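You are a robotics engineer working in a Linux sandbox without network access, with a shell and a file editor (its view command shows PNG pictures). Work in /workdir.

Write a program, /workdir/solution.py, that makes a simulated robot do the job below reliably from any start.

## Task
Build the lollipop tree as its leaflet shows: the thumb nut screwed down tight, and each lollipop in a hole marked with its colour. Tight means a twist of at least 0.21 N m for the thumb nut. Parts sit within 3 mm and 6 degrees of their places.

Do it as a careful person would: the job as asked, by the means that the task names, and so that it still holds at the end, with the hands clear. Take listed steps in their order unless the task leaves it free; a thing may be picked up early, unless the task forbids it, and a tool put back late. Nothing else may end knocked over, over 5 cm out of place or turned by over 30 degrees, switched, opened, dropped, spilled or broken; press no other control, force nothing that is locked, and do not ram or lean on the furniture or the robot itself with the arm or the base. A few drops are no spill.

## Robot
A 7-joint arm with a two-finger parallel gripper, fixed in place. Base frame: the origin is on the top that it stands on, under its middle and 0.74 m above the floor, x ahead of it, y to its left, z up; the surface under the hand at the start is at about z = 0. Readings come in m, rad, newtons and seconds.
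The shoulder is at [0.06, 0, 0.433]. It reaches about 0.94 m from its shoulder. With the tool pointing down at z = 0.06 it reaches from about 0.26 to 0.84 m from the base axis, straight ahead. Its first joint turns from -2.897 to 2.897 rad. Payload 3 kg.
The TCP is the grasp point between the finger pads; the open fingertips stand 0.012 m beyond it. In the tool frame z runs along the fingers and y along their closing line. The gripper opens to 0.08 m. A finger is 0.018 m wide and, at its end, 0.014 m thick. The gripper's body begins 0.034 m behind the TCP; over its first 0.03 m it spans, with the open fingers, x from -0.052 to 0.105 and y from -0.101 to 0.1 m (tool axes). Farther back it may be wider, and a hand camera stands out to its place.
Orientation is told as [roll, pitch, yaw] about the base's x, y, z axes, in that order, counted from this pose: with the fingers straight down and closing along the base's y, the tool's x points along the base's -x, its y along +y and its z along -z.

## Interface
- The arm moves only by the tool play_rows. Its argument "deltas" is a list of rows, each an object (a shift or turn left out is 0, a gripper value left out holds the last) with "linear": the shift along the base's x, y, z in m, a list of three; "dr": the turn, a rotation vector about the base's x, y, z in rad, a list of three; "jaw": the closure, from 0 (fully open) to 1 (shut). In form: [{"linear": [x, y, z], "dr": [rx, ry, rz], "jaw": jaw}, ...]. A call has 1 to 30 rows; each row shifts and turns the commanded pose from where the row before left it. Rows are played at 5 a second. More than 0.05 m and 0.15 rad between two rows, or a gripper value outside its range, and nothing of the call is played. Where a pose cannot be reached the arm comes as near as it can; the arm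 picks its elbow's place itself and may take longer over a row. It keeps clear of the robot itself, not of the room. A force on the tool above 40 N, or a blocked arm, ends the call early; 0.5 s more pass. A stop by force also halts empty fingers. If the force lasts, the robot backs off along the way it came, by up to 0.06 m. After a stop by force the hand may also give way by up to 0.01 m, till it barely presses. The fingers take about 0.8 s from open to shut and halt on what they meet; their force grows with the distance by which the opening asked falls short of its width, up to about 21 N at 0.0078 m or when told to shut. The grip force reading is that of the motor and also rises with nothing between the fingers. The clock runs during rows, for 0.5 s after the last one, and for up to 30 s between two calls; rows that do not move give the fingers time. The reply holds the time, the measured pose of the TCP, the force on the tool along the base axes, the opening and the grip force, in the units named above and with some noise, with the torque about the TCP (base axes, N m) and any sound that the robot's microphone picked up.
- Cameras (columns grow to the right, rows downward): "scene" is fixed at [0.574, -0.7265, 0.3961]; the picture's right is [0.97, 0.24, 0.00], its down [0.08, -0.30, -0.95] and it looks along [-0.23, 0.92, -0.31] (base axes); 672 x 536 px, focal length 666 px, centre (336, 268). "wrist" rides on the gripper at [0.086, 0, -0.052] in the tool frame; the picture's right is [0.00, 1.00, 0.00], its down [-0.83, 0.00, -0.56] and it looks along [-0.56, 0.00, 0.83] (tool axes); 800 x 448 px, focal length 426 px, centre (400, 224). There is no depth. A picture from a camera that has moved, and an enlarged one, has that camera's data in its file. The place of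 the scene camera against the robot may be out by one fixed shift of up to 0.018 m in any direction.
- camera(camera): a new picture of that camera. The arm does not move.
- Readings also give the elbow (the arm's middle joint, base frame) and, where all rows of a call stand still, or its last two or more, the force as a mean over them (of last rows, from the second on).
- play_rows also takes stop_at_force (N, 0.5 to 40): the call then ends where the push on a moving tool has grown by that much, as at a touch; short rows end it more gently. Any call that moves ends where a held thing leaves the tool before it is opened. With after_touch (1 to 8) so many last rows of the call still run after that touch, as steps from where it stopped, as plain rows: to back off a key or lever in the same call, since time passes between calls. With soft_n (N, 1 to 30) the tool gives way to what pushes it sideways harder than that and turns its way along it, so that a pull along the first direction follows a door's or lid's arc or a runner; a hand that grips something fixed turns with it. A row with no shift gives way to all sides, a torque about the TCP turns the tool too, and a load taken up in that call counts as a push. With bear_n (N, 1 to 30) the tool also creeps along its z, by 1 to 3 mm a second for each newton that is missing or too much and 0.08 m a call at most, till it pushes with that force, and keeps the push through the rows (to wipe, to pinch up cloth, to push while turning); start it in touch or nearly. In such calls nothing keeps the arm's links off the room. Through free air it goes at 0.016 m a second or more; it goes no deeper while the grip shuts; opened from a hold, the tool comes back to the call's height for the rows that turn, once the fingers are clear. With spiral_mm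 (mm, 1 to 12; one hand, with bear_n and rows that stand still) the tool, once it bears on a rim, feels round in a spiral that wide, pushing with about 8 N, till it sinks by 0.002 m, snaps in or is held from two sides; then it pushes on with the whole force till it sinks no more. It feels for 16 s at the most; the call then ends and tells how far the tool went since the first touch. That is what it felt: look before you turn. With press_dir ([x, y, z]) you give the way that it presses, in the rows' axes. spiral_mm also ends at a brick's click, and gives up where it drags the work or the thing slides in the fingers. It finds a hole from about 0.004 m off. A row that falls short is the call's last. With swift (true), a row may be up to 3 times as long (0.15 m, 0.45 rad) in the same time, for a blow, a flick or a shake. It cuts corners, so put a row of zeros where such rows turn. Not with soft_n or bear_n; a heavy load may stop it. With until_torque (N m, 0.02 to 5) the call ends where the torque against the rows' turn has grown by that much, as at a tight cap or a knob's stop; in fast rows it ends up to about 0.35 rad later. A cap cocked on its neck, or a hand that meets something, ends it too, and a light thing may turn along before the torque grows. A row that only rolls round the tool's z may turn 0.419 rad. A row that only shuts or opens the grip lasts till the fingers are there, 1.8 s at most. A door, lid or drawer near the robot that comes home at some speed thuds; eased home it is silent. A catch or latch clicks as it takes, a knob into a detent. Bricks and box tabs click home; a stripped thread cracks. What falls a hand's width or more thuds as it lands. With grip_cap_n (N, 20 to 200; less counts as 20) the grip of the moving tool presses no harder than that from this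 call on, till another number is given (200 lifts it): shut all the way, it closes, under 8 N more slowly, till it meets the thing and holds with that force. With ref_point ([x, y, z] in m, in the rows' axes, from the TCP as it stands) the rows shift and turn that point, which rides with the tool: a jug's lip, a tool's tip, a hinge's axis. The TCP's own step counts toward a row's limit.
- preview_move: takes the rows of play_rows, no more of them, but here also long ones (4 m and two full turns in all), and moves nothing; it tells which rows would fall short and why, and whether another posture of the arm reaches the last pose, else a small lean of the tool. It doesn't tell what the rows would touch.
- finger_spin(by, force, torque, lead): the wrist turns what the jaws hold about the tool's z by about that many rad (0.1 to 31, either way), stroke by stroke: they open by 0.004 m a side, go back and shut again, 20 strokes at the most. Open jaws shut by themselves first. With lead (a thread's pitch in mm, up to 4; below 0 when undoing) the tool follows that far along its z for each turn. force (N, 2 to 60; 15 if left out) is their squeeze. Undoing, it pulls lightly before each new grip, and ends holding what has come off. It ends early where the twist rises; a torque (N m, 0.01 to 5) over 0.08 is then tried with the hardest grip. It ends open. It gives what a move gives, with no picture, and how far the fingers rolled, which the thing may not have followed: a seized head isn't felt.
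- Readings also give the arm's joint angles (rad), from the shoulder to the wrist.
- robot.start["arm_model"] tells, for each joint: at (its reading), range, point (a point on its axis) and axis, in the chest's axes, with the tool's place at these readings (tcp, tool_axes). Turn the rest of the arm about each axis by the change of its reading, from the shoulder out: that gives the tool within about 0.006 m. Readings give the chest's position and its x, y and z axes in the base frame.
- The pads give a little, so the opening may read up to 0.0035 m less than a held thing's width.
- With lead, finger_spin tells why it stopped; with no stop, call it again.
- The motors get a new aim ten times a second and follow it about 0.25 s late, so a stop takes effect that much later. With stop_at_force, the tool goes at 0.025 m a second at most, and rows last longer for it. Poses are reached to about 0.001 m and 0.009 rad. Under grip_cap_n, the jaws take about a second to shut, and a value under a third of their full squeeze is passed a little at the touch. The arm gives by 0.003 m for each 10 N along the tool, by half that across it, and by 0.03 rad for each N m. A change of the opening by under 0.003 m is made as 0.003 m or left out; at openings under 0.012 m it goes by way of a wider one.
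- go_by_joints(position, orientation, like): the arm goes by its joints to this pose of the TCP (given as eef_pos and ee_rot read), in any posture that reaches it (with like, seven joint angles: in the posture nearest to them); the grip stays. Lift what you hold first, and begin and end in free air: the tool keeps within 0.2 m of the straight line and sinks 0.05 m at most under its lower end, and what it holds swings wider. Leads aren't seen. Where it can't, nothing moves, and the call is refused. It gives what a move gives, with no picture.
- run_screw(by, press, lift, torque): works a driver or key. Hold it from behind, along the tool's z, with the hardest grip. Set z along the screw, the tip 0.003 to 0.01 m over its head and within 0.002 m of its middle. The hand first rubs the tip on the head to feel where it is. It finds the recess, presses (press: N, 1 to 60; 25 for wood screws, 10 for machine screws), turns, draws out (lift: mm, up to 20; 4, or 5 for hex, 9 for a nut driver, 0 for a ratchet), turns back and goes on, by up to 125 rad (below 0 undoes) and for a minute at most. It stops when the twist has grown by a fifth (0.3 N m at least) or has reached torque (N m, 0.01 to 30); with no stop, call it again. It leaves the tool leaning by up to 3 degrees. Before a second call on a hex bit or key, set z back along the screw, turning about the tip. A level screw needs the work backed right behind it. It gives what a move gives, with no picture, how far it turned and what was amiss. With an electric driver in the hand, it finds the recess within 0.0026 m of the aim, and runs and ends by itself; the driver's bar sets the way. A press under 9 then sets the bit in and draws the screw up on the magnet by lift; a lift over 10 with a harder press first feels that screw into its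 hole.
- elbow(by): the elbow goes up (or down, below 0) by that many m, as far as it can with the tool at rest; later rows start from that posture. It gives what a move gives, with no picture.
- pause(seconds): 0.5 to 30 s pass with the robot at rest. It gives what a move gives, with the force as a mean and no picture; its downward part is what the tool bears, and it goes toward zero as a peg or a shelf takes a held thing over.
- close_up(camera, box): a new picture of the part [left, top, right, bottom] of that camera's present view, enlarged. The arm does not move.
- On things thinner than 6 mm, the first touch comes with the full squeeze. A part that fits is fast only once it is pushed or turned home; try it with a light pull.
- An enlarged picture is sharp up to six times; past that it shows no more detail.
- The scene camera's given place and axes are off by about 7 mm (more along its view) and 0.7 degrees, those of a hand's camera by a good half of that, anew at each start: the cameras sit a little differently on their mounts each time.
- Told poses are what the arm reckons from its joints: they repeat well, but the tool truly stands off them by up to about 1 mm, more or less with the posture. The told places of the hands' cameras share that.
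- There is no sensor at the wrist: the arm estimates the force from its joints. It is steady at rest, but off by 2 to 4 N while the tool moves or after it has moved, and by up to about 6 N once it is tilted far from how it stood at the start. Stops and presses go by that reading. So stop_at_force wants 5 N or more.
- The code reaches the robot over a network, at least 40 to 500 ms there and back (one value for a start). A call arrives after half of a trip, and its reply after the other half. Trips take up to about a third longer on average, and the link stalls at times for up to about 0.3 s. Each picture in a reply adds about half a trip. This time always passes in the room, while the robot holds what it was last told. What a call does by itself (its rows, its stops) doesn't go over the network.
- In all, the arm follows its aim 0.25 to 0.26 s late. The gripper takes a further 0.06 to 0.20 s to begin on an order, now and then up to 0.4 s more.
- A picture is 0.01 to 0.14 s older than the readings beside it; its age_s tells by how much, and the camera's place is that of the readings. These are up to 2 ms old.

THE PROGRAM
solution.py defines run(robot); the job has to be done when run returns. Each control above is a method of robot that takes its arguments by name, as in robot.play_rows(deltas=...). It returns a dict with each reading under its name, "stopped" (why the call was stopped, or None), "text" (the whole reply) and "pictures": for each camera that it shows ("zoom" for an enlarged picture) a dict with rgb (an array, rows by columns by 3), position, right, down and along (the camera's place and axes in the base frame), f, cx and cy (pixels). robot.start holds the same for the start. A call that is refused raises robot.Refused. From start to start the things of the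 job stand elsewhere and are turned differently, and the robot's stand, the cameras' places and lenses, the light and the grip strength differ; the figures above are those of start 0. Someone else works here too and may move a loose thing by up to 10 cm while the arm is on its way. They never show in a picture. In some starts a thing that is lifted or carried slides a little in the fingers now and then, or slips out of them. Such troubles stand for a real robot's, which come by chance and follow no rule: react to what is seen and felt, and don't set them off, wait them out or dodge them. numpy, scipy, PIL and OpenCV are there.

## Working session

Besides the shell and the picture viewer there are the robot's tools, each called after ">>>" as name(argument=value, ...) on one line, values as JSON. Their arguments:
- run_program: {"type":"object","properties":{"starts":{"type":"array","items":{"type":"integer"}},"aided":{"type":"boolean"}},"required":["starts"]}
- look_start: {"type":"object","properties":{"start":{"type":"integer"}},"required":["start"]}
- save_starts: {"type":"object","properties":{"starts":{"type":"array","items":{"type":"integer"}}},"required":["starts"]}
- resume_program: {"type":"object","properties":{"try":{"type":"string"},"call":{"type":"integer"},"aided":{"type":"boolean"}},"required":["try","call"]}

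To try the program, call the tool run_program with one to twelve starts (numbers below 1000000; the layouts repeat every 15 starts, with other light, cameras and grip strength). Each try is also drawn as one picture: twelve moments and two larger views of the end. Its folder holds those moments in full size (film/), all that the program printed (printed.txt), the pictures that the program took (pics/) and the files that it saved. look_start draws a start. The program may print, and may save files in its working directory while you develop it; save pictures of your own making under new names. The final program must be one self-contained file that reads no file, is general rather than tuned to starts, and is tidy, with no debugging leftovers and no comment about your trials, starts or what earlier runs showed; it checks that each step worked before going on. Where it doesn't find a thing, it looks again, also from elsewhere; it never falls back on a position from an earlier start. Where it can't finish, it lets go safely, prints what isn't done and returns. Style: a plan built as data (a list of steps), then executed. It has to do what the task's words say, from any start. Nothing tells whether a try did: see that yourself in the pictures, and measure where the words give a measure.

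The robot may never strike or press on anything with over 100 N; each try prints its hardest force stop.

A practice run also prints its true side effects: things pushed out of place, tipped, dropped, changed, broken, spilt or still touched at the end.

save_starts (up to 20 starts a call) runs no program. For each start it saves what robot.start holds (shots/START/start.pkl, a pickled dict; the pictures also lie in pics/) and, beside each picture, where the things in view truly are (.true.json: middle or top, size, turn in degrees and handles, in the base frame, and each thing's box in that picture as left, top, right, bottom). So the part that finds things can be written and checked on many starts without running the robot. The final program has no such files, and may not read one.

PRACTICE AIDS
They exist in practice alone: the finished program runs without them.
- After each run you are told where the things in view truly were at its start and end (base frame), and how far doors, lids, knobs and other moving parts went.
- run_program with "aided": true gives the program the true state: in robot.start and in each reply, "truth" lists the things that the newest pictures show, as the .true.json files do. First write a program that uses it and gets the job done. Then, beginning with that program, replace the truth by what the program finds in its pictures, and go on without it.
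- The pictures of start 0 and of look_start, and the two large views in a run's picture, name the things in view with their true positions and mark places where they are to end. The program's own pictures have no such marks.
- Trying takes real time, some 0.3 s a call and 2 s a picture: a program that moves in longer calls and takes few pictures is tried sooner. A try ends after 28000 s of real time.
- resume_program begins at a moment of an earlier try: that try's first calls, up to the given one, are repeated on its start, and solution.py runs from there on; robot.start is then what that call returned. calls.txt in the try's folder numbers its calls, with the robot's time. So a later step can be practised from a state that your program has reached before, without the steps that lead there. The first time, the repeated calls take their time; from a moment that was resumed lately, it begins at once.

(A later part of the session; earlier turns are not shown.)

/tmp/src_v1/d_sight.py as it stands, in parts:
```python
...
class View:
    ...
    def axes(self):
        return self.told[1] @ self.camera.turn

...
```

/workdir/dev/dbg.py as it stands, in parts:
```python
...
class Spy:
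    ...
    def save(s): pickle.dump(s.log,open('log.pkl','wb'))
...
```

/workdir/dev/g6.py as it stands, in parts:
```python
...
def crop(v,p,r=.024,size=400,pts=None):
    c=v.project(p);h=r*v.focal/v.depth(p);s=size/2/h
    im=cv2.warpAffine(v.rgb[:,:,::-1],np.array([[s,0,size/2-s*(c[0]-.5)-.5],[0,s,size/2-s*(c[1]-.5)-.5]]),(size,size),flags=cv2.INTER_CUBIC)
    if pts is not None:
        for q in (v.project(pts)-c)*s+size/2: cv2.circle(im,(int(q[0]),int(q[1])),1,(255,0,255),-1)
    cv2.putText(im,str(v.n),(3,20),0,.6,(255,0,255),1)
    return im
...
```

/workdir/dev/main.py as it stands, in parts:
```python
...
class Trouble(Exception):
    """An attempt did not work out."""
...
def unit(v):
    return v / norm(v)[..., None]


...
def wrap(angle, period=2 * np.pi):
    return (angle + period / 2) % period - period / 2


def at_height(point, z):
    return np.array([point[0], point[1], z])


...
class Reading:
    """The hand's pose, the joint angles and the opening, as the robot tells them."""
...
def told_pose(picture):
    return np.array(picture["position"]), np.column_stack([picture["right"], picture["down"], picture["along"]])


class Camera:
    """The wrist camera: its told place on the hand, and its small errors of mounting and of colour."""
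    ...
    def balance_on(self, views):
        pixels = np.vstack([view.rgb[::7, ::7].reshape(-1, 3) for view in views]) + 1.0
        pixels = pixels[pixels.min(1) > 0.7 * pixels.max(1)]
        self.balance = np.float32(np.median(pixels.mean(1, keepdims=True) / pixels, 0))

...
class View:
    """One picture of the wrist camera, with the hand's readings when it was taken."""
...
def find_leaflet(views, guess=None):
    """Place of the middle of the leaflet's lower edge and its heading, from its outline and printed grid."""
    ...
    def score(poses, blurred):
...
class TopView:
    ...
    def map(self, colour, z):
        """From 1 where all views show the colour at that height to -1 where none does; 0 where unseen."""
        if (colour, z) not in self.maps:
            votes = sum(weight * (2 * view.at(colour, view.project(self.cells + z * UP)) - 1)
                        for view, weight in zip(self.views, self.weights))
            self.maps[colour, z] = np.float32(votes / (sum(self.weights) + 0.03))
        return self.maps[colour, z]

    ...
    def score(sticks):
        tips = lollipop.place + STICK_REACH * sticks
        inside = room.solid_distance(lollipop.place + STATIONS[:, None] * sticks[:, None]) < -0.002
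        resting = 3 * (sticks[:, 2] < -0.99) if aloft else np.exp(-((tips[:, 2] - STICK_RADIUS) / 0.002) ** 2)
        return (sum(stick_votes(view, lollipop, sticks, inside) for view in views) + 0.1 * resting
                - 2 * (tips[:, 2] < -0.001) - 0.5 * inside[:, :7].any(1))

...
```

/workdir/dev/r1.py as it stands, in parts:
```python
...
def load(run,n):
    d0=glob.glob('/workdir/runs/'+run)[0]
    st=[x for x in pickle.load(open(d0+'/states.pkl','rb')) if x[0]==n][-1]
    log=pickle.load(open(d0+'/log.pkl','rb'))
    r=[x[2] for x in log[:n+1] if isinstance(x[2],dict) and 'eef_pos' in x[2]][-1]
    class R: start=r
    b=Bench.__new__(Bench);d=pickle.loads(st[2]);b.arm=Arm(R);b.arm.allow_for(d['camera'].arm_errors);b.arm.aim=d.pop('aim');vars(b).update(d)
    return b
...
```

```bash
cd /workdir && ls src; cat src/g_*.py | head -420
```

```text
a_head.py
b_arm.py
c_robot.py
d_sight.py
e_things.py
f_find.py
g_bench.py
h_plan.py
i_hand.py
j_steps.py


# ---------------------------------------------------------------- the bench: what is known, and looking again

BUSY_SPACE = Shape([span((-2, 2), (-2, 2), (0, 0.2))])
OVERVIEW = ((-0.3, -0.36), (-0.3, -0.06), (0.03, -0.1), (0.36, -0.06), (0.36, -0.36), (0.03, -0.36))
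INVENTORY = {"foot": 1, "nut": 1, "red": 4, "yellow": 4, "green": 4, **dict.fromkeys([*TIERS, *BLOCK_WIDTHS], 1)}


def camera_axes(azimuth, tilt, roll):
    """Axes of a camera that looks down, leaning by tilt so that it looks toward azimuth."""
    return rz(azimuth) @ ry(-tilt) @ rz(roll - azimuth) @ DOWN


class Bench:
    """The things on the table and in the hand, as last seen."""

    def __init__(self, robot):
        self.arm = Arm(robot)
        self.camera = Camera(robot.start["pictures"]["wrist"], self.arm.reading)
        self.leaflet, self.things, self.surveys = None, [], 0
        self.held, self.holds = None, None  # the thing in the hand, in the tool's frame, and the kind of its hold
        self.way_out = None  # the places by which the hand gets clear from where it is
        self.setbacks = []  # the visits that did not work out
        self.vacated = []  # the places from which things had to be shifted
        self.cleared_at = self.handy_at = None  # where the foot stood when it had room round it, and was within reach
        self.known = self.checked = self.post_measured = self.screwed_down = self.nut_tight = False

    def named(self, name):
        return [thing for thing in self.things if thing.name == name]

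    def find(self, name):
        if not self.named(name):
            raise Trouble(f"the {name} was not found")
        return self.named(name)[0]

    def room(self, *without):
        fixtures = leaflet_shape(*self.leaflet) if self.leaflet else Shape()
        return sum((thing.shape() for thing in self.things if thing not in without), fixtures)

    def on_post(self, thing):
        return any(norm((thing.place - foot.place)[:2]) < 0.006 for foot in self.named("foot"))

    def mounted(self, name):
        return any(self.on_post(tier) and abs(tier.place[2] - tier.kind.seat) < 0.003 for tier in self.named(name))

    def holes(self, colour):
        return [(tier, k) for name in TIERS if self.mounted(name) for tier in self.named(name)
                for k, (mark, _) in enumerate(tier.holes()) if mark == colour]

    def planted(self, colour):
        """For each hole of the colour, the lollipop that stands in it, or None."""
        return [next((lollipop for lollipop in self.named(colour) if seated_in(tier.holes()[k][1], lollipop)), None)
                for tier, k in self.holes(colour)]

    def in_blocks(self):
        """The lollipops that stand in a block, each with its block."""
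        return {lollipop: block for lollipop, block in product(self.things, self.things)
                if isinstance(lollipop, Lollipop) and isinstance(block, Block) and lollipop.upright
                and block.shape().solid_distance(lollipop.shank) < 0}

    def loose(self, *colours):
        return [lollipop for colour in colours for lollipop in self.named(colour)
                if lollipop not in [*self.planted(colour), *self.in_blocks()]]

    def route(self, goal):
        """Postures on the way to a goal; as far as the ends allow, it keeps out of where things could be moved to."""
        arm, room, ends = self.arm, self.room(), np.array([self.arm.q, goal])
        load = None if self.held is None else self.held.shape().balls
        berths = [BUSY_SPACE] + [thing.shape().widened(margin) for thing in self.things
                                 if isinstance(thing, (Foot, Tier)) for margin in (0.1, 0.05)]
        berths = [berth for berth in berths if clearance(berth, ends, arm.gap, load).min() > 0.005]
        return ((berths and find_route(sum(berths, room), *ends, arm.gap, load))
                or need(find_route(room, *ends, arm.gap, load), "get there"))

    def travel(self, goal):
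        """Goes to a posture, and plans anew where the arm takes another posture than the planned one on the way."""
        route, plans = self.route(goal), 1
        while route:
            q = route.pop(0)
            self.arm.go(self.arm.q, q)
            if route and plans < 4 and np.abs(self.arm.q - q).max() > 0.4:
                route, plans = self.route(goal), plans + 1

    def picture(self):
        picture = self.arm.call("camera", camera="wrist")["pictures"]["wrist"]
        return View(self.camera, picture, self.arm.reading)

    def zoom(self, view, points):
        """An enlarged picture of the part of the present view that holds the points."""
        pixels = view.project(points)
        half = np.maximum((np.ptp(pixels, axis=0) / view.size).max() / 2, 1 / 12).clip(0, 0.5) * view.size
        middle = np.clip((pixels.min(0) + pixels.max(0)) / 2, half, view.size - half)
        box = [int(v) for v in np.concatenate([middle - half, middle + half])]
        picture = self.arm.call("close_up", camera="wrist", box=box)["pictures"]["zoom"]
        return View(self.camera, picture, view.reading)

    def look_at(self, target, distance, azimuth, tilt, roll, cost):
        """Takes a picture of the target from the handiest of the given sides, with the hand above everything."""
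        room, axes = self.room() + BUSY_SPACE, camera_axes(azimuth, tilt, roll)
        places, tools = self.camera.hand_poses(target - np.reshape(distance, (-1, 1)) * axes[..., 2], axes)
        free = hand_clearance((room + OWN_BODY).around(target, 0.7, 0.1), places, tools, self.arm.gap) > 0.015
        order = np.argsort(np.where(free, cost, np.inf))[:min(200, free.sum())]
        q, effort = best_postures(room, places[order], tools[order], self.arm.q)
        for k in np.argsort(effort + cost[order])[:min(4, np.isfinite(effort).sum())]:
            with suppress(NoWay):
                self.travel(q[k])
                return self.picture()
        raise NoWay("there is no free place to look from")

    def look_around(self):
        """Turns the hand on the spot, high over the table, until the leaflet is found."""
        arm, views = self.arm, []
        out = bearing(arm.place - SHOULDER)
        for reach, height in ((0.4, 0.46), (0.36, 0.56)):
            arm.move(at_height(SHOULDER + reach * heading(out), height), step=0.045)
            for wrist in (1.9, 0.63, -0.63, -1.9, -3.14):
                arm.go(arm.q, np.append(arm.q[:6], wrist))
                views.append(self.picture())
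            self.camera.balance_on(views)
            with suppress(Trouble):
                self.leaflet = find_leaflet(views)
                return views
        raise Trouble("the leaflet was not found")

    def overview(self, slant):
        """Pictures that cover the table in front of the leaflet, from straight above or slanting toward the robot."""
        place, yaw = self.leaflet
        azimuth, tilt, roll = grid(spins(45), rad([0, 10, 20, 30, 40]), yaw + spins(30))
        azimuth, tilt, roll = (a[(tilt > 0) | (azimuth == 0)] for a in (azimuth, tilt, roll))
        views, spots = [], [place + rz(yaw) @ (across, ahead, 0) for across, ahead in OVERVIEW]
        nearest = np.argmin(norm(np.array(spots) - self.arm.place)) if self.surveys else 0
        treetop = [foot.place + 0.1 * UP for foot in self.named("foot") if self.screwed_down]
        for target in spots[nearest:] + spots[:nearest] + treetop:
            sight = camera_axes(azimuth, tilt, roll)[..., 2]
            wanted = np.sin(slant) * heading(bearing(-target) + self.surveys % 3 - 1) - np.cos(slant) * UP
            hidden = STAND.hides(target - 0.44 * sight, target)
            cost = 2 * norm(sight - wanted) + 0.6 * np.abs(np.cos(roll - yaw)) + hidden
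            with suppress(NoWay):
                views.append(self.look_at(target, 0.44, azimuth, tilt, roll, cost))
        return views

    def survey(self):
        """Finds all things afresh; while any is missing, looks from other sides too."""
        views = [] if self.leaflet else self.look_around()
        for slant in rad([0, 35]):
            views += self.overview(slant)
            if not views:
                raise Trouble("the bench could not be looked at")
            if not self.surveys:
                self.leaflet = calibrate_on_bench(self.camera, views, self.leaflet)
                self.arm.allow_for(self.camera.arm_errors)
            self.surveys += 1
            self.things = find_things(views, self.leaflet, self.screwed_down)
            if all(len(self.named(name)) == count for name, count in INVENTORY.items()):
                return

    def look_closely(self, thing, target, radius):
        """Enlarged pictures of the thing's surroundings from three sides."""
        azimuth, tilt, roll = grid(spins(30), rad([20, 35]), spins(30))
        eyes = target - 0.39 * camera_axes(azimuth, tilt, roll)[..., 2]
        cost, views = 5.0 * (self.room(thing) + STAND).hides(eyes, target) - 4 * tilt, []
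        for side in bearing(target) + rad([-120, 0, 120]):
            with suppress(NoWay):
                view = self.look_at(target, 0.39, azimuth, tilt, roll, cost + 1.5 * np.abs(wrap(azimuth - side)))
                views.append(self.zoom(view, target + circle(radius)))
        return views

    def inspect_nut(self, nut):
        """Notes how the loose nut lies."""
        if views := self.look_closely(nut, nut.middle, 0.03):
            seen = find_lean(views, nut)
            nut.place, nut.axes = seen.place, seen.axes

    def look_again(self, thing, view, freedoms=None, reaches=NEAR):
        """The thing as the view shows it now; as it was where the view cannot tell."""
        room = self.room(thing).around(thing.place, 0.4) + STAND
        close = isinstance(thing, Lollipop) and view.depth(thing.place) < 0.25
        model = thing.taken_as(WholeLollipop) if close else thing
        sidelong = close and thing.upright and view.eye[2] < thing.place[2] + 0.06
        freedoms = freedoms or (FREE if sidelong else model.slides)
        fitted = fit(model, [view], freedoms, reaches, (0.004, 0.06))
        found, due = support(fitted, view, room)
        if isinstance(thing, Tier) and found > 0.2 * due:
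            fitted = fit(fitted.taken_as(GlossyTier), [view], freedoms, FINE, (0.002, 0.03))
            found, due = support(fitted, view, room)
        if due < 16:
            return thing
        if found < 0.5 * due:
            raise Trouble(f"the {thing.title} is not where it was")
        return fitted.taken_as(type(thing))

    def move_tree(self, tier, moved):
        """Moves the whole tree along with one of its tiers."""
        turn = rz(moved.yaw - tier.yaw)
        offset = at_height(moved.place - turn @ tier.place, 0)
        near = [thing for thing in self.things if norm((thing.place - tier.place)[:2]) < 0.095]
        for thing in self.named("foot") + [thing for thing in near if thing.place[2] > 0.03]:
            thing.place, thing.axes = offset + turn @ thing.place, turn @ thing.axes

    def follow_tree(self, tier, view):
        """Measures a mounted tier, and with it the whole tree."""
        fitted = self.look_again(tier, view, UPRIGHT, WIDE[1:])
        if abs(fitted.place[2] - tier.kind.seat) > 0.004:
            raise Trouble(f"the {tier.name} is not in its seat")
        self.move_tree(tier, fitted)
        return fitted
```

```bash
cd /workdir && python3 - <<'EOF'
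from PIL import Image, ImageDraw
import glob,json,numpy as np
fs=sorted(glob.glob('runs/060_start173/pics/*_wrist.png'))[:12]
W=Image.new('RGB',(1600,1008-112+0))
for k,f in enumerate(fs):
    im=Image.open(f).convert('RGB').resize((533,298))
    j=json.load(open(f[:-3]+'json'))
    ImageDraw.Draw(im).text((5,5),f[-13:-10]+' '+str(np.round(j['position'],2)),fill='yellow')
    W.paste(im.resize((400,224)),((k%4)*400,(k//4)*224))
    print(f[-13:],np.round(j['position'],3),np.round(j['along'],2))
W.crop((0,0,1600,672)).save('dev/t.png')
EOF
```

```text
000_wrist.png [ 0.242 -0.354  0.41 ] [ 0.56 -0.   -0.83]
006_wrist.png [ 0.383 -0.291  0.51 ] [-0.53 -0.18 -0.83]
008_wrist.png [ 0.299 -0.232  0.51 ] [ 0.01 -0.56 -0.83]
011_wrist.png [ 0.218 -0.293  0.51 ] [ 0.54 -0.16 -0.83]
014_wrist.png [ 0.252 -0.389  0.508] [ 0.32  0.47 -0.82]
016_wrist.png [ 0.354 -0.386  0.509] [-0.34  0.45 -0.83]
024_wrist.png [0.227 0.259 0.439] [-0.  0. -1.]
029_wrist.png [ 0.222 -0.04   0.439] [ 0. -0. -1.]
033_wrist.png [-0.104  0.262  0.439] [ 0.  0. -1.]
037_wrist.png [-0.103  0.268  0.439] [ 0. -0. -1.]
039_wrist.png [0.227 0.266 0.439] [ 0. -0. -1.]
043_wrist.png [ 0.224 -0.034  0.439] [ 0. -0. -1.]
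```

View /workdir/dev/t.png

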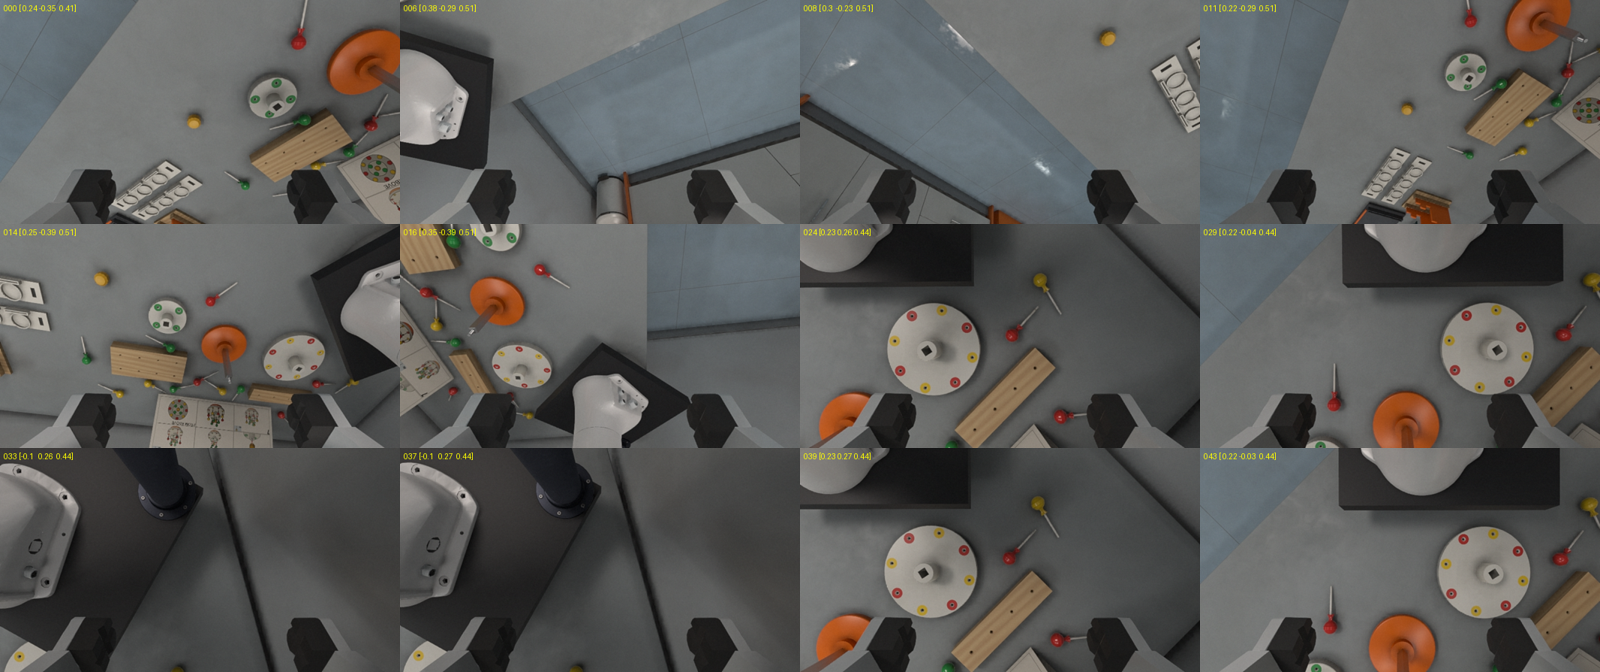

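```bash
cd /workdir && grep -n "^def \|^class " src/f_find.py src/e_things.py src/d_sight.py | cut -c1-140; python3 - <<'EOF'
import re
s=open('/workdir/dev/main.py').read()
for name in ('leaflet_shape','sheet_points','find_leaflet','calibrate_on_bench'):
    m=re.search(r'^def %s\(.*?(?=^\S)'%name,s,re.S|re.M)
    print(m.group(0) if m else name+' none')
EOF
```

```text
src/f_find.py:13:class TopView:
src/f_find.py:50:def find_foot(top):
src/f_find.py:55:def find_tier(top, name, screwed_down=False):
src/f_find.py:79:def find_block(top, name):
src/f_find.py:86:def round_blobs(view, colour):
src/f_find.py:99:def ball_votes(views, colour, places, radius):
src/f_find.py:110:def find_balls(views, colour, radius, room, heights):
src/f_find.py:129:def middle_hue(place, views, radius):
src/f_find.py:137:def find_nut(views, room, foot):
src/f_find.py:146:def nut_votes(view, nut):
src/f_find.py:152:def find_lean(views, nut):
src/f_find.py:162:def find_stance(views, lollipop, block):
src/f_find.py:173:def sideways(pixels):
src/f_find.py:178:def stick_votes(view, lollipop, sticks, hidden):
src/f_find.py:195:def directions(count):
src/f_find.py:201:def best_direction(score, sticks):
src/f_find.py:209:def find_stick(lollipop, views, room):
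src/f_find.py:227:def same_head(head, other, views):
src/f_find.py:234:def find_heads(views, room, known=()):
src/f_find.py:249:def standing(colour, hole):
src/f_find.py:253:def seated_in(hole, head):
src/f_find.py:260:def find_planted(views, room, colour, hole):
src/f_find.py:265:def find_things(views, leaflet, screwed_down):
src/f_find.py:286:def calibrate_on_bench(camera, views, leaflet):
src/f_find.py:302:def find_post(view, foot):
src/f_find.py:313:def held_stick_votes(view, tones, lollipop, sticks):
src/f_find.py:330:def find_held_lollipop(views, held):
src/e_things.py:8:def circle(radius, z=0.0, count=32):
src/e_things.py:13:class Thing:
src/e_things.py:61:class Post(Thing):
src/e_things.py:73:class Foot(Post):
src/e_things.py:86:class Tier(Thing):
src/e_things.py:112:class GlossyTier(Tier):
src/e_things.py:119:class WholeTier(GlossyTier):
src/e_things.py:127:class Nut(Thing):
src/e_things.py:158:class WholeNut(Nut):
src/e_things.py:166:class Block(Thing):
src/e_things.py:186:class Lollipop(Thing):
src/e_things.py:222:class WrappedHead(Lollipop):
src/e_things.py:229:class WholeLollipop(WrappedHead):
src/e_things.py:253:def outline(view, points):
src/e_things.py:266:def edge_offsets(view, thing, reach):
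src/e_things.py:290:def edge_equations(view, thing, reach):
src/e_things.py:298:def robust_solve(matrix, offsets, scales, priors, start):
src/e_things.py:308:def nudged(thing, freedoms, amounts):
src/e_things.py:314:def fit(thing, views, freedoms, reaches=NEAR, doubt=(0.01, 0.2)):
src/e_things.py:325:def support(thing, view, room=None, reach=0.0015):
src/e_things.py:333:def confirmed(thing, views, room=None, share=0.5, least=12):
src/e_things.py:339:def error_slopes(view, points, slopes):
src/e_things.py:346:def calibrate(camera, things, views, reaches):
src/d_sight.py:13:def lookup(image, pixels):
src/d_sight.py:21:def told_pose(picture):
src/d_sight.py:25:class Camera:
src/d_sight.py:60:class View:
src/d_sight.py:148:def sheet_point(across, up):
src/d_sight.py:152:def leaflet_shape(place, yaw):
src/d_sight.py:164:def find_leaflet(views, guess=None):
def leaflet_shape(place, yaw):
    """The leaflet on its easel, with the walls and the neighbouring work place that bound the bench."""
    top = sheet_point(0.0, SHEET_LENGTH)
    front = sheet_point(0.0, SHEET_LENGTH / 2), np.array([SHEET_WIDTH / 2, SHEET_LENGTH / 2, 0.002]), rx(SHEET_SLOPE)
    filling = front[0] - 0.012 * front[2][:, 2], front[1] + (0, -0.008, 0.01), front[2]
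    back = span((-SHEET_WIDTH / 2, SHEET_WIDTH / 2), (top[1] - 0.005, SHEET_DEPTH), (0, top[2]))
    bounds = (span((-3, 3), (SHEET_DEPTH, 1), (0, 3)), span((-2, -BENCH_SIDE), (-0.65, 1), (0, 3)),
              span((BENCH_SIDE, 2), (-0.65, 1), (0, 0.22)))
    front, back, *others = (placed(box, place, rz(yaw)) for box in (front, back, filling, *bounds))
    return Shape.edged(front) + Shape([back, *others])



sheet_points none
def find_leaflet(views, guess=None):
    """Place of the middle of the leaflet's lower edge and its heading, from its outline and printed grid."""
    rows, columns_ = np.array(SHEET_ROWS), np.array(SHEET_COLUMNS)
    level = sheet_point(*grid(np.linspace(-0.19, 0.19, 12), rows))
    rising = sheet_point(*grid(columns_, np.linspace(0.02, 0.26, 9)))
    points = np.vstack([level, rising])
    further = np.vstack([level + sheet_point(0.01, 0), rising + sheet_point(0, 0.01)])

    def score(poses, blurred):
        places, axes, total = poses * (1, 1, 0), rz(poses[:, 2]), 0
        for view, streaks in blurred:
            pixels = view.project(carried(places, axes, points))
            angle = 2 * bearing(view.project(carried(places, axes, further)) - pixels)
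            found = lookup(streaks, pixels)
            total = total + np.tanh(found[..., 0] * np.cos(angle) + found[..., 1] * np.sin(angle)).sum(1)
        return total

    def blur(width):
        return [(v, cv2.GaussianBlur(v.layer("streaks"), None, width) * 2.5 * width) for v in views]

    coarse, fine, starts = blur(4.0), blur(1.5), [] if guess is None else [[(*guess[0][:2], guess[1])]]
    for view, streaks in coarse if guess is None else ():
        ends = view.segments(45)
        ends = ends[np.argsort(-norm(ends[:, 1] - ends[:, 0]))[:25]]
        if len(ends):
            k, up, across = grid(np.arange(len(ends)), rows, np.arange(-0.19, 0.2, 0.012))
            a, b = (view.on_level(ends[k, end], up * np.sin(SHEET_SLOPE)) for end in (0, 1))
            yaw = bearing(b - a) + np.pi * (np.cross(b - a, a - SHOULDER)[:, 2] < 0)
            poses = (a + b) / 2 - (rz(yaw) @ sheet_point(across, up)[..., None])[..., 0]
            poses[:, 2] = yaw
            starts.append(poses[np.argsort(-score(poses, [(view, streaks)]))[:60]])
    if not starts:
        raise Trouble("the leaflet is not in view")
    poses = np.vstack(starts)
    steps = np.column_stack(grid(*[(-1, 0, 1)] * 3)) * (1, 1, 4)
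    for keep, size, blurred in ((12, 0.004, coarse), (4, 0.002, coarse), (2, 0.001, fine), (1, 0.0004, fine)):
        poses = poses[np.argsort(-score(poses, blurred))[:keep]]
        for _ in range(5):
            trials = poses[:, None] + size * steps
            best = score(trials.reshape(-1, 3), blurred).reshape(len(poses), -1).argmax(1)
            poses = trials[np.arange(len(poses)), best]
    if score(poses, fine)[0] < 45:
        raise Trouble("the leaflet is not in view")
    return at_height(poses[0], 0.0), poses[0, 2]



def calibrate_on_bench(camera, views, leaflet):
    """Calibrates the camera, first roughly on the big things and then on the marks and the heads."""
    camera.seat_on(views)
    for finely in (False, True):
        room = leaflet_shape(*leaflet) + STAND
        top = TopView(views, leaflet, room)
        things = [t for t in (find_foot(top), *(find_block(top, name) for name in BLOCK_WIDTHS)) if t]
        if finely:
            tiers = [t for t in (find_tier(top, name) for name in TIERS) if t]
            things = tiers + find_heads(views, sum((thing.shape() for thing in things + tiers), room))
        calibrate(camera, [(t, FREE if t.place[2] > 0.02 else t.slides) for t in things], views,
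                  (0.003, 0.002, 0.0015) if finely else (0.02, 0.012, 0.006, 0.003))
        leaflet = find_leaflet(views, leaflet)
    return leaflet
```

```bash
cd /workdir && sed -n 20,150p src/d_sight.py; sed -n 1,50p src/f_find.py;  sed -n 265,285p src/f_find.py; sed -n 1,22p src/c_robot.py
```

```text
def told_pose(picture):
    return np.array(picture["position"]), np.column_stack([picture["right"], picture["down"], picture["along"]])


class Camera:
    """The wrist camera: its told place on the hand, and its small errors of mounting and of colour."""

    def __init__(self, picture, reading):
        eye, facing = told_pose(picture)
        self.seat, self.facing = (eye - reading.place) @ reading.axes, reading.axes.T @ facing
        self.focal, self.centre = picture["f"], np.array([picture["cx"], picture["cy"]])
        self.drift, self.shift, self.turn, self.arm_errors = np.zeros(3), np.zeros(3), np.eye(3), ArmErrors()
        self.balance = np.ones(3, np.float32)

    def seat_on(self, views):
        """Makes the camera's told places agree with the hand's readings."""
        matrix = np.vstack([np.hstack([view.reading.axes, np.eye(3)]) for view in views])
        offsets = np.concatenate([view.told[0] - view.reading.place for view in views])
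        self.seat, self.drift = np.split(np.linalg.lstsq(matrix, offsets, rcond=None)[0], 2)
        self.facing = Rotation.from_matrix([view.reading.axes.T @ view.told[1] for view in views]).mean().as_matrix()
        self.arm_errors = ArmErrors(self.drift[2])
        for view in views:
            view.locate()

    def balance_on(self, views):
        pixels = np.vstack([view.rgb[::7, ::7].reshape(-1, 3) for view in views]) + 1.0
        pixels = pixels[pixels.min(1) > 0.7 * pixels.max(1)]
        self.balance = np.float32(np.median(pixels.mean(1, keepdims=True) / pixels, 0))

    def hand_poses(self, eyes, axes):
        tool = axes @ self.facing.T
        return eyes - tool @ self.seat, tool

    def border(self, points):
        """How many pixels inside the picture's edge points of the tool's frame lie."""
        local = ((points - self.seat) @ self.facing - self.shift) @ self.turn
        return (self.centre - np.abs(self.focal * local[..., :2] / np.maximum(local[..., 2:], 0.005))).min(-1)


class View:
    """One picture of the wrist camera, with the hand's readings when it was taken."""

    def __init__(self, camera, picture, reading):
        self.camera, self.told, self.reading = camera, told_pose(picture), reading
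        self.focal, self.centre = picture["f"], np.array([picture["cx"], picture["cy"]])
        self.rgb, self.layers = picture["rgb"], {}
        self.size = np.array(self.rgb.shape[1::-1])
        self.locate()

    def locate(self):
        """Works out where the hand and the camera truly were, from their errors as these are now known."""
        camera = self.camera
        mount, self.facing = camera.arm_errors.corrected(self.told[0] - camera.drift, self.told[1], self.reading.q)
        self.hand = camera.hand_poses(mount, self.facing)
        self.eye, self.axes = mount + self.facing @ camera.shift, self.facing @ camera.turn

    def depth(self, points):
        return (points - self.eye) @ self.axes[:, 2]

    def project(self, points):
        local = (points - self.eye) @ self.axes
        return self.centre + self.focal * local[..., :2] / np.maximum(local[..., 2:], 0.005)

    def ray(self, pixels):
        local = (pixels - self.centre) / self.focal
        return unit(np.concatenate([local, np.ones_like(local[..., :1])], -1) @ self.axes.T)

    def on_level(self, pixels, z):
        ray = self.ray(pixels)
        return self.eye + ray * ((z - self.eye[2]) / np.minimum(ray[..., 2], -0.05))[..., None]

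    def at(self, name, pixels):
        return lookup(self.layer(name), pixels)

    def shows(self, points):
        return (self.depth(points) > 0.02) & (self.at("open", self.project(points)) > 0.99)

    def layer(self, name):
        if name not in self.layers:
            self.layers[name] = np.float32(self.make_layer(name))
        return self.layers[name]

    def make_layer(self, name):
        if name == "colour":
            return cv2.GaussianBlur(self.rgb * self.camera.balance / 255, None, 0.6)
        if name == "grey":
            return self.layer("colour").mean(2)
        if name == "tone":
            return np.log(self.layer("colour") + 0.08)
        if name in TINTS:
            return self.layer("tone") @ np.float32(TINTS[name])
        if name == "hsv":
            return cv2.cvtColor(self.layer("colour"), cv2.COLOR_RGB2HSV)
        if name == "open":
            return self.past_fingers()
        if name == "streaks":
            return self.streaks()
        if name.startswith("not "):
            return 1 - self.layer(name[4:])
        low, high, least, most = COLOURS[name]
        hue, saturation, value = np.moveaxis(self.layer("hsv"), 2, 0)
        return (((hue - low) % 360 < high - low) & (saturation > least) & (saturation <= most)
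                & (saturation * value > 0.035))

    def past_fingers(self):
        mask = np.ones(self.rgb.shape[:2], np.uint8)
        for middle, half, axes in finger_boxes(self.reading.gap):
            corners = carried(*self.hand, box_edges((middle, half + 0.0005, axes), 1.0))
            cv2.fillConvexPoly(mask, cv2.convexHull(np.int32(self.project(corners))), 0)
        return mask

    def segments(self, least):
        found = cv2.createLineSegmentDetector().detect(np.uint8(np.clip(self.layer("grey") * 300, 0, 255)))[0]
        ends = np.zeros((0, 2, 2)) if found is None else found.reshape(-1, 2, 2) + 0.5
        return ends[(norm(ends[:, 1] - ends[:, 0]) > least) & (lookup(self.layer("open"), ends.mean(1)) > 0.5)]

    def streaks(self):
        """Straight edges and lines, as the cosine and sine of twice their direction."""
        image = np.zeros(self.rgb.shape[:2] + (2,), np.float32)
        for a, b in self.segments(14):
            angle = 2 * float(bearing(b - a))
            cv2.line(image, np.int32(16 * a - 8), np.int32(16 * b - 8), (np.cos(angle), np.sin(angle)), 1, 8, 4)
        return image


# ---------------------------------------------------------------- the leaflet

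def sheet_point(across, up):
    return np.stack(np.broadcast_arrays(across, up * np.cos(SHEET_SLOPE), up * np.sin(SHEET_SLOPE)), -1)



# ---------------------------------------------------------------- finding things

CELL, CLEAR_STICK = 0.003, 0.9
LEVELS = np.array([0, FOOT_THICKNESS, DISC_THICKNESS, BLOCK_HEIGHT,
                   *(kind.seat + DISC_THICKNESS for kind in TIERS.values())])  # on which the nut can lie
RESTING_LEANS = 0, 50, 90, 134, 180  # of the nut, in degrees
STATIONS = np.concatenate([[0.017, 0.022], np.linspace(0.031, STICK_REACH - 0.0015, 12),
                           STICK_REACH + np.array([0.003, 0.006])])


class TopView:
    """The bench as seen from above, put together from several views."""

    def __init__(self, views, leaflet, fixtures):
        self.views, (self.origin, self.yaw), self.maps = views, leaflet, {}
        across, ahead = np.meshgrid(np.arange(-BENCH_SIDE, BENCH_SIDE, CELL), np.arange(-0.68, SHEET_DEPTH, CELL))
        self.cells = self.origin + np.stack([across, ahead, 0 * ahead], -1) @ rz(self.yaw).T
        coarse, self.weights = self.cells[::8, ::8] + 0.02 * UP, []
        for view in views:
            clear = np.float32(~fixtures.hides(view.eye, coarse)) * (0.4 / norm(coarse - view.eye)) ** 3
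            self.weights.append(cv2.resize(clear, self.cells.shape[1::-1]) * view.shows(self.cells))

    def map(self, colour, z):
        """From 1 where all views show the colour at that height to -1 where none does; 0 where unseen."""
        if (colour, z) not in self.maps:
            votes = sum(weight * (2 * view.at(colour, view.project(self.cells + z * UP)) - 1)
                        for view, weight in zip(self.views, self.weights))
            self.maps[colour, z] = np.float32(votes / (sum(self.weights) + 0.03))
        return self.maps[colour, z]

    def match(self, patterns, z, size, angles):
        """The best place and axes for patterns (colour, signed distance from its patches), and its score."""
        span_ = CELL * np.arange(-int(size / CELL), int(size / CELL) + 1)
        points, best = np.stack(np.meshgrid(span_, span_, [0]), -1)[:, :, 0], (-1,)
        for angle in angles:
            total = 0
            for colour, distance in patterns:
                gaps = distance(points @ rz(angle))
                inside, border = gaps < -0.001, (gaps > 0.002) & (gaps < 0.008)
                kernel = np.float32(inside / inside.sum() - border / border.sum())
                total = total + cv2.filter2D(self.map(colour, z), -1, kernel, borderType=cv2.BORDER_CONSTANT)
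            cell = np.unravel_index(total.argmax(), total.shape)
            if total[cell] / 2 / len(patterns) > best[0]:
                best = total[cell] / 2 / len(patterns), self.cells[cell], rz(self.yaw + angle)
        return best


def find_foot(top):
def find_things(views, leaflet, screwed_down):
    """Everything on the bench that the views show; under the tight nut the tiers stand as one."""
    room = leaflet_shape(*leaflet) + STAND
    top = TopView(views, leaflet, room)
    large = find_tier(top, "large tier", screwed_down)
    if screwed_down:
        small = large and Tier("small tier", at_height(large.place, TIERS["small tier"].seat), large.axes)
    else:
        small = find_tier(top, "small tier")
    hidden = large is not None and large.place[2] == large.kind.seat
    foot = Foot("foot", at_height(large.place, 0), large.axes) if hidden else find_foot(top)
    things = [t for t in (foot, large, small, *(find_block(top, name) for name in BLOCK_WIDTHS)) if t]
    room = sum((thing.shape() for thing in things), room)
    marks = [mark for tier in (large, small) if tier for mark in tier.holes()]
    planted = list(filter(None, (find_planted(views, room, *mark) for mark in marks if screwed_down)))
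    for head in find_heads(views, room, planted):
        seated = (seated_in(hole, head) for _, hole in marks)
        things.append(next(filter(None, seated), None) or find_stick(head, views, room))
    return things + planted + list(filter(None, [find_nut(views, room, foot)]))




# ---------------------------------------------------------------- driving the robot

OPEN_GAP = 0.08


def floats(values):
    return [float(v) for v in values]


@dataclass(frozen=True)
class Reading:
    """The hand's pose, the joint angles and the opening, as the robot tells them."""
    place: np.ndarray
    axes: np.ndarray
    q: np.ndarray
    gap: float

    @staticmethod
    def of(reply):
        return Reading(np.array(reply["eef_pos"]), Rotation.from_euler("xyz", reply["ee_rot"]).as_matrix() @ DOWN,
```

```bash
cd /workdir && cat runs/060_start173/pics/006_wrist.json; echo; cat runs/060_start173/pics/000_scene.json; echo; ls runs | wc -l; ls -d runs/*/log.pkl | wc -l; ls shots | wc -l; cat dev/trace_.py | head -70
```

```text
{"position": [0.3828, -0.2906, 0.5099], "right": [0.3203, -0.9473, -0.0047], "down": [-0.7834, -0.2676, 0.561], "along": [-0.5326, -0.176, -0.8279], "f": 426.5, "cx": 400.0, "cy": 224.0, "age_s": 0.052}
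{"position": [0.3808, -1.1774, 0.6796], "right": [0.9914, -0.1312, 0.0], "down": [-0.0604, -0.4565, -0.8877], "along": [0.1165, 0.88, -0.4605], "f": 736.3, "cx": 336.0, "cy": 268.0, "age_s": 0.124}
168
118
15
"""development wrapper: logs calls, prints steps, compares with the truth when aided"""
import sys,time,pickle,traceback,copy; sys.path.insert(0,'/workdir/dev')
import main as M
from main import *
np.set_printoptions(precision=4,suppress=True,linewidth=220)
def desc(v):
    h=v.held;return '%s %s c%.1f gap%d a%d f%d off%s legs%d/%d'%(v.thing.name,v.thing.place,v.cost,v.gap*1e3,np.degrees(np.arctan2(h.axes[0,2],h.axes[2,2])),np.degrees(np.arcsin(h.axes[1,2])),(h.place*1e3).round().astype(int),len(v.empty.shifts)-1,len(v.loaded.shifts)-1)
class Spy:
    def __init__(s,robot,limit):
        s.robot=robot;s.start=robot.start;s.Refused=robot.Refused;s.log=[('start',{},robot.start)];s.n=0;s.limit=limit;s.states=[]
    def __getattr__(s,n):
        def f(**k):
            s.n+=1
            if s.n>s.limit: raise KeyboardInterrupt('call limit')
            try: r=getattr(s.robot,n)(**k)
            except s.Refused as e:
                print('   #',s.n,n,'REFUSED',e);s.log.append((n,k,str(e)));raise
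            s.log.append((n,k,r))
            if 'eef_pos' in r:
                o={a:b for a,b in k.items() if a not in('deltas','like','position','orientation')}
                if 'deltas' in k:o['rows']=len(k['deltas']);o.update({'jaw':round(d['jaw'],2) for d in k['deltas'] if 'jaw' in d})
                extra=[l for l in r['text'].split('\n') if not l.startswith(('chest','elbow','joint','clock','eef_pos','ee_rot','ft_force','moment','finger_gap','grip_force','stops so far','mean force'))]
                print('   #',s.n,n,o,'t%.0f'%r['clock'],np.array(r['eef_pos']),'F',np.round(r['ft_force'],1),'g',r['finger_gap'],' | '.join(extra))
            else: print('   #',s.n,n)
            return r
        return f
def show(x):
    if isinstance(x,tuple): return ' ; '.join(filter(None,map(show,x)))
    if isinstance(x,Visit): return desc(x)
    if isinstance(x,Lollipop): return '%s %s>%s'%(x.name,x.place,x.stick.round(3))
    if isinstance(x,Thing): return '%s %s yaw%.1f tilt%.1f'%(x.name,x.place,np.degrees(x.yaw),np.degrees(np.arccos(min(1,x.axes[2,2]))))
    if isinstance(x,(str,float,np.floating,bool)): return str(x if not isinstance(x,(float,np.floating)) else round(float(x),4))
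    if isinstance(x,np.ndarray) and x.size<8: return str(x)
    return ''
def hook(owner,name,spy,state=False):
    f=getattr(owner,name)
    def w(*a,**k):
        if state and spy.bench is not None:
            b=spy.bench;spy.states.append((spy.n,name,pickle.dumps({key:val for key,val in vars(b).items() if key!='arm'}|{'aim':b.arm.aim})))
        print('>',name,'@%d'%spy.n,*filter(None,map(show,(*a,*k.values()))));t0=time.process_time()
        r=f(*a,**k);dt=time.process_time()-t0
        if show(r) or dt>3: print('<',name,show(r),'%.1fs'%dt)
        if name=='survey':
            c=a[0].camera;print('      camera',c.shift*1e3,turn_between(np.eye(3),c.turn)*1e3,c.arm_errors.level*1e3,c.arm_errors.zeros*1e3)
            for t in a[0].things: print('     ',show(t))
        return r
    setattr(owner,name,w)
NAMES='find_stance rock find_lean approach take carry press_down let_go put_down shift slide_foot make_room_for better_site measure_post find_post measure_held_tier feel_for_post put_tip_in spin_nut find_held_lollipop pick_for_planting abandon'.split()
def run(robot,limit=1500,resume=None):
    spy=Spy(robot,limit);spy.bench=None;out=sys.stdout;sys.stdout=open('trace.txt','w')
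    for n in NAMES:
        if hasattr(M,n): hook(M,n,spy)
    for n in ('survey','look_again','follow_tree','inspect_nut'): hook(Bench,n,spy)
    def stepper(step):
        def act(b):
            spy.states.append((spy.n,step.goal,pickle.dumps({key:val for key,val in vars(b).items() if key!='arm'}|{'aim':b.arm.aim})))
            print('=====',step.goal,'@%d'%spy.n)
            try: return step.act(b)
            except Trouble: raise
            except Exception: traceback.print_exc(file=sys.stdout);raise
        return replace(step,act=act)
    M.PLAN[:]=[stepper(s) for s in M.PLAN]
    init=Bench.__init__
    def init2(b,r):
        spy.bench=b
        if resume is None: return init(b,r)
        import glob
        st=[x for x in pickle.load(open(glob.glob('/workdir/runs/'+resume[0])[0]+'/states.pkl','rb')) if x[0]==resume[1]][-1]
        d=pickle.loads(st[2]);b.arm=Arm(r);d.pop('level',0);c=d['camera'];c.arm_errors=getattr(c,'arm_errors',None) or ArmErrors(c.level);b.arm.allow_for(c.arm_errors);b.arm.aim=d.pop('aim');vars(b).update(d);spy.n=resume[1]
    Bench.__init__=init2
```

```bash
cd /workdir/dev && cat > lf.py <<'EOF'
"""offline access to the look-around pictures of all tries"""
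import sys,glob,json,os,re,pickle
sys.path.insert(0,'/workdir/dev')
import main as M
from main import *
from PIL import Image
np.set_printoptions(precision=3,suppress=True,linewidth=200)
SEAT=np.array([0.086,0,-0.052]);FACING=np.column_stack([[0,1,0],unit(np.array([-0.83,0,-0.56])),unit(np.array([-0.56,0,0.83]))])
def pic(f):
    j=json.load(open(f[:-3]+'json'));j['rgb']=np.array(Image.open(f).convert('RGB'));return j
def reading(p,gap=0.08):
    eye,facing=told_pose(p);axes=facing@FACING.T
    return Reading(eye-axes@SEAT,axes,np.zeros(7),gap)
def views_of(d,n=5,first=1):
    fs=sorted(glob.glob(d+'/pics/*_wrist.png'))
    p0=pic(fs[0]);cam=Camera(p0,reading(p0))
    vs=[View(cam,p,reading(p)) for p in map(pic,fs[first:first+n])]
    cam.balance_on(vs)
    return vs
def tries():
    out=[]
    for d in sorted(glob.glob('/workdir/runs/*_start*')):
        fs=sorted(glob.glob(d+'/pics/*_wrist.json'))
        if len(fs)>=6 and fs[0].endswith('000_wrist.json') and all(abs(json.load(open(f))['position'][2]-0.51)<0.01 for f in fs[1:6]): out.append(d)
    return out
def truth():
    T={}
    for s in range(15):
        for f in glob.glob('/workdir/shots/%d/pics/*.true.json'%s):
            for t in json.load(open(f))['things']:
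                if 'leaflet' in t['name']: T[s]=t
    return T
def layout(d): return int(d.split('start')[-1])%15
if __name__=='__main__':
    print(len(tries()));T=truth()
    for s in T: print(s,T[s]['centre'],T[s]['yaw'])
    vs=views_of('/workdir/runs/060_start173');print(find_leaflet(vs))
    vs=views_of('/workdir/runs/054_start158');print(find_leaflet(vs))
EOF
python3 lf.py
```

```text
126
4 [0.6, -0.275, 0.133] -135.0
7 [0.671, -0.204, 0.133] -135.0
(array([-0.078, -0.098,  0.   ]), np.float64(3.129722921679205))
(array([0.556, 0.176, 0.   ]), np.float64(-0.7867469526746557))
```

```bash
cd /workdir/dev && cat > lf2.py <<'EOF'
from lf import *
import inspect,time
src=inspect.getsource(M.find_leaflet).replace('def find_leaflet','def fl').replace('''    if score(poses, fine)[0] < 45:
        raise Trouble("the leaflet is not in view")
    return at_height(poses[0], 0.0), poses[0, 2]''','''    return poses[0], score(poses,fine)[0], [round(score(poses,[f])[0]) for f in fine]''')
exec(src)
R={}
part=int(sys.argv[1])
for d in tries()[part::2]:
    vs=views_of(d);t=time.time()
    R[d]=fl(vs)
pickle.dump(R,open('lf_%d.pkl'%part,'wb'))
EOF
(python3 lf2.py 0 & python3 lf2.py 1; wait); python3 - <<'EOF'
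from lf import *
R={**pickle.load(open('lf_0.pkl','rb')),**pickle.load(open('lf_1.pkl','rb'))}
TR={}
for L in range(15):
    ds=[d for d in sorted(R) if layout(d)==L]
    P=np.array([R[d][0] for d in ds]);m=np.median(P,0);TR[L]=m
    print(L,m,' '.join('%s:%d%s'%(d.split('start')[-1],R[d][1],'' if np.abs(R[d][0]-m).max()<0.02 else '!!') for d in ds))
pickle.dump(TR,open('lf_true.pkl','wb'))
print(R['/workdir/runs/060_start173'])
EOF
```

```text
0 [0.423 0.322 5.489] 0:158 0:159 30:83 0:162 60:68!! 90:115 105:113 135:83!! 150:131!! 165:85!!
1 [ 0.476 -0.249  4.696] 1:88 16:112!! 46:118!! 61:115!! 76:112!! 121:49!! 136:75!! 151:123!! 166:79!!
2 [ 0.478 -0.223  4.7  ] 2:131!! 32:122 62:107!! 122:113 137:102!! 152:105 167:76!!
3 [ 0.566  0.178 -0.777] 3:86 33:94 3:87 63:93 123:98 153:77!! 168:39!!
4 [ 0.534 -0.212  3.919] 4:131!! 49:100!! 49:99!! 64:108 79:94 109:124 94:79!! 109:122 124:95 139:119 154:117!! 169:96!!
5 [ 0.562  0.11  -0.776] 5:108 20:78 50:128 65:136!! 125:105!! 155:72 170:141!!
6 [ 0.526 -0.273  4.696] 6:70!! 51:99 66:82 81:78!! 126:141 141:75!! 156:114 171:59!!
7 [ 0.605 -0.138  3.924] 7:116 52:109 7:115 67:134!! 127:116!! 142:105!! 157:97 172:80
8 [0.563 0.179 4.713] 8:35!! 8:150!! 8:153!! 53:126!! 68:142!! 83:75!! 128:104!! 158:74!! 173:65!!
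9 [ 0.527 -0.219  4.7  ] 9:66!! 9:66!! 24:127!! 39:120 69:116!! 84:59!! 99:130 114:99 144:143 159:129
10 [0.563 0.184 5.498] 10:123 55:105 70:123!! 130:83 160:119!!
11 [ 0.528 -0.271 -1.557] 11:110 56:65 71:50 131:115 161:97!!
12 [ 0.53  -0.176  4.711] 12:123 57:107 72:128 87:73!! 102:92!! 162:104
13 [0.564 0.185 5.494] 13:105!! 58:124 103:112 133:89 163:122
14 [ 0.605 -0.145  3.92 ] 14:87!! 14:85!! 59:104 14:89!! 29:94 44:125 59:104 14:83 29:94 44:124 59:104 74:88 89:101!! 104:129 119:128!! 134:74 149:137 164:81
(array([-0.078, -0.098,  3.13 ]), np.float64(65.41917327221735), [17, 0, 0, 15, 33])
```

```bash
cd /workdir/dev && python3 - <<'EOF'
from lf import *
R={**pickle.load(open('lf_0.pkl','rb')),**pickle.load(open('lf_1.pkl','rb'))}
TR={}
for L in range(15):
    ds=[d for d in sorted(R) if layout(d)==L]
    P=np.array([R[d][0] for d in ds]);P[:,2]=wrap(P[:,2]);m=np.median(P,0);TR[L]=m
    print(L,m,' '.join('%s:%d%s'%(d.split('start')[-1],R[d][1],'' if np.abs(p-m).max()<0.02 else '!!'+str(np.round(p-m,2))) for d,p in zip(ds,P)))
pickle.dump(TR,open('lf_true.pkl','wb'))
EOF
```

```text
0 [ 0.423  0.322 -0.785] 0:158 0:159 30:83 0:162 60:68 90:115 105:113 135:83 150:131 165:85
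1 [ 0.476 -0.249 -1.559] 1:88!![ 0.    0.   -0.03] 16:112 46:118 61:115 76:112 121:49 136:75 151:123 166:79
2 [ 0.478 -0.223 -1.579] 2:131 32:122 62:107 122:113 137:102 152:105 167:76
3 [ 0.566  0.178 -0.779] 3:86 33:94 3:87 63:93 123:98 153:77 168:39!![-0.65 -0.27  3.91]
4 [ 0.534 -0.212 -2.352] 4:131 49:100!![ 0.   -0.   -0.02] 49:99 64:108 79:94 109:124 94:79!![0.   0.01 0.02] 109:122 124:95 139:119 154:117 169:96
5 [ 0.562  0.11  -0.782] 5:108 20:78 50:128 65:136 125:105 155:72 170:141
6 [ 0.526 -0.273 -1.573] 6:70 51:99!![-0.   -0.   -0.02] 66:82 81:78!![ 0.01 -0.    0.02] 126:141 141:75 156:114 171:59!![-0.01 -0.01 -0.05]
7 [ 0.605 -0.138 -2.353] 7:116 52:109 7:115 67:134 127:116 142:105!![-0.   -0.    0.02] 157:97 172:80
8 [ 0.563  0.179 -0.786] 8:35!![-0.46 -0.18 -0.78] 8:150 8:153 53:126 68:142 83:75 128:104!![ 0.    0.   -0.02] 158:74 173:65!![-0.64 -0.28  3.92]
9 [ 0.527 -0.219 -1.566] 9:66 9:66 24:127 39:120 69:116 84:59 99:130!![ 0.    0.   -0.03] 114:99 144:143 159:129
10 [ 0.563  0.184 -0.78 ] 10:123 55:105 70:123 130:83 160:119!![ 0.    0.   -0.03]
11 [ 0.528 -0.271 -1.568] 11:110 56:65 71:50 131:115 161:97
12 [ 0.53  -0.176 -1.571] 12:123 57:107 72:128 87:73 102:92 162:104
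13 [ 0.564  0.185 -0.79 ] 13:105!![-0.    0.    0.03] 58:124 103:112 133:89 163:122
14 [ 0.605 -0.145 -2.363] 14:87 14:85 59:104 14:89 29:94 44:125 59:104 14:83 29:94 44:124 59:104 74:88 89:101!![0.   0.01 0.03] 104:129 119:128 134:74 149:137 164:81
```

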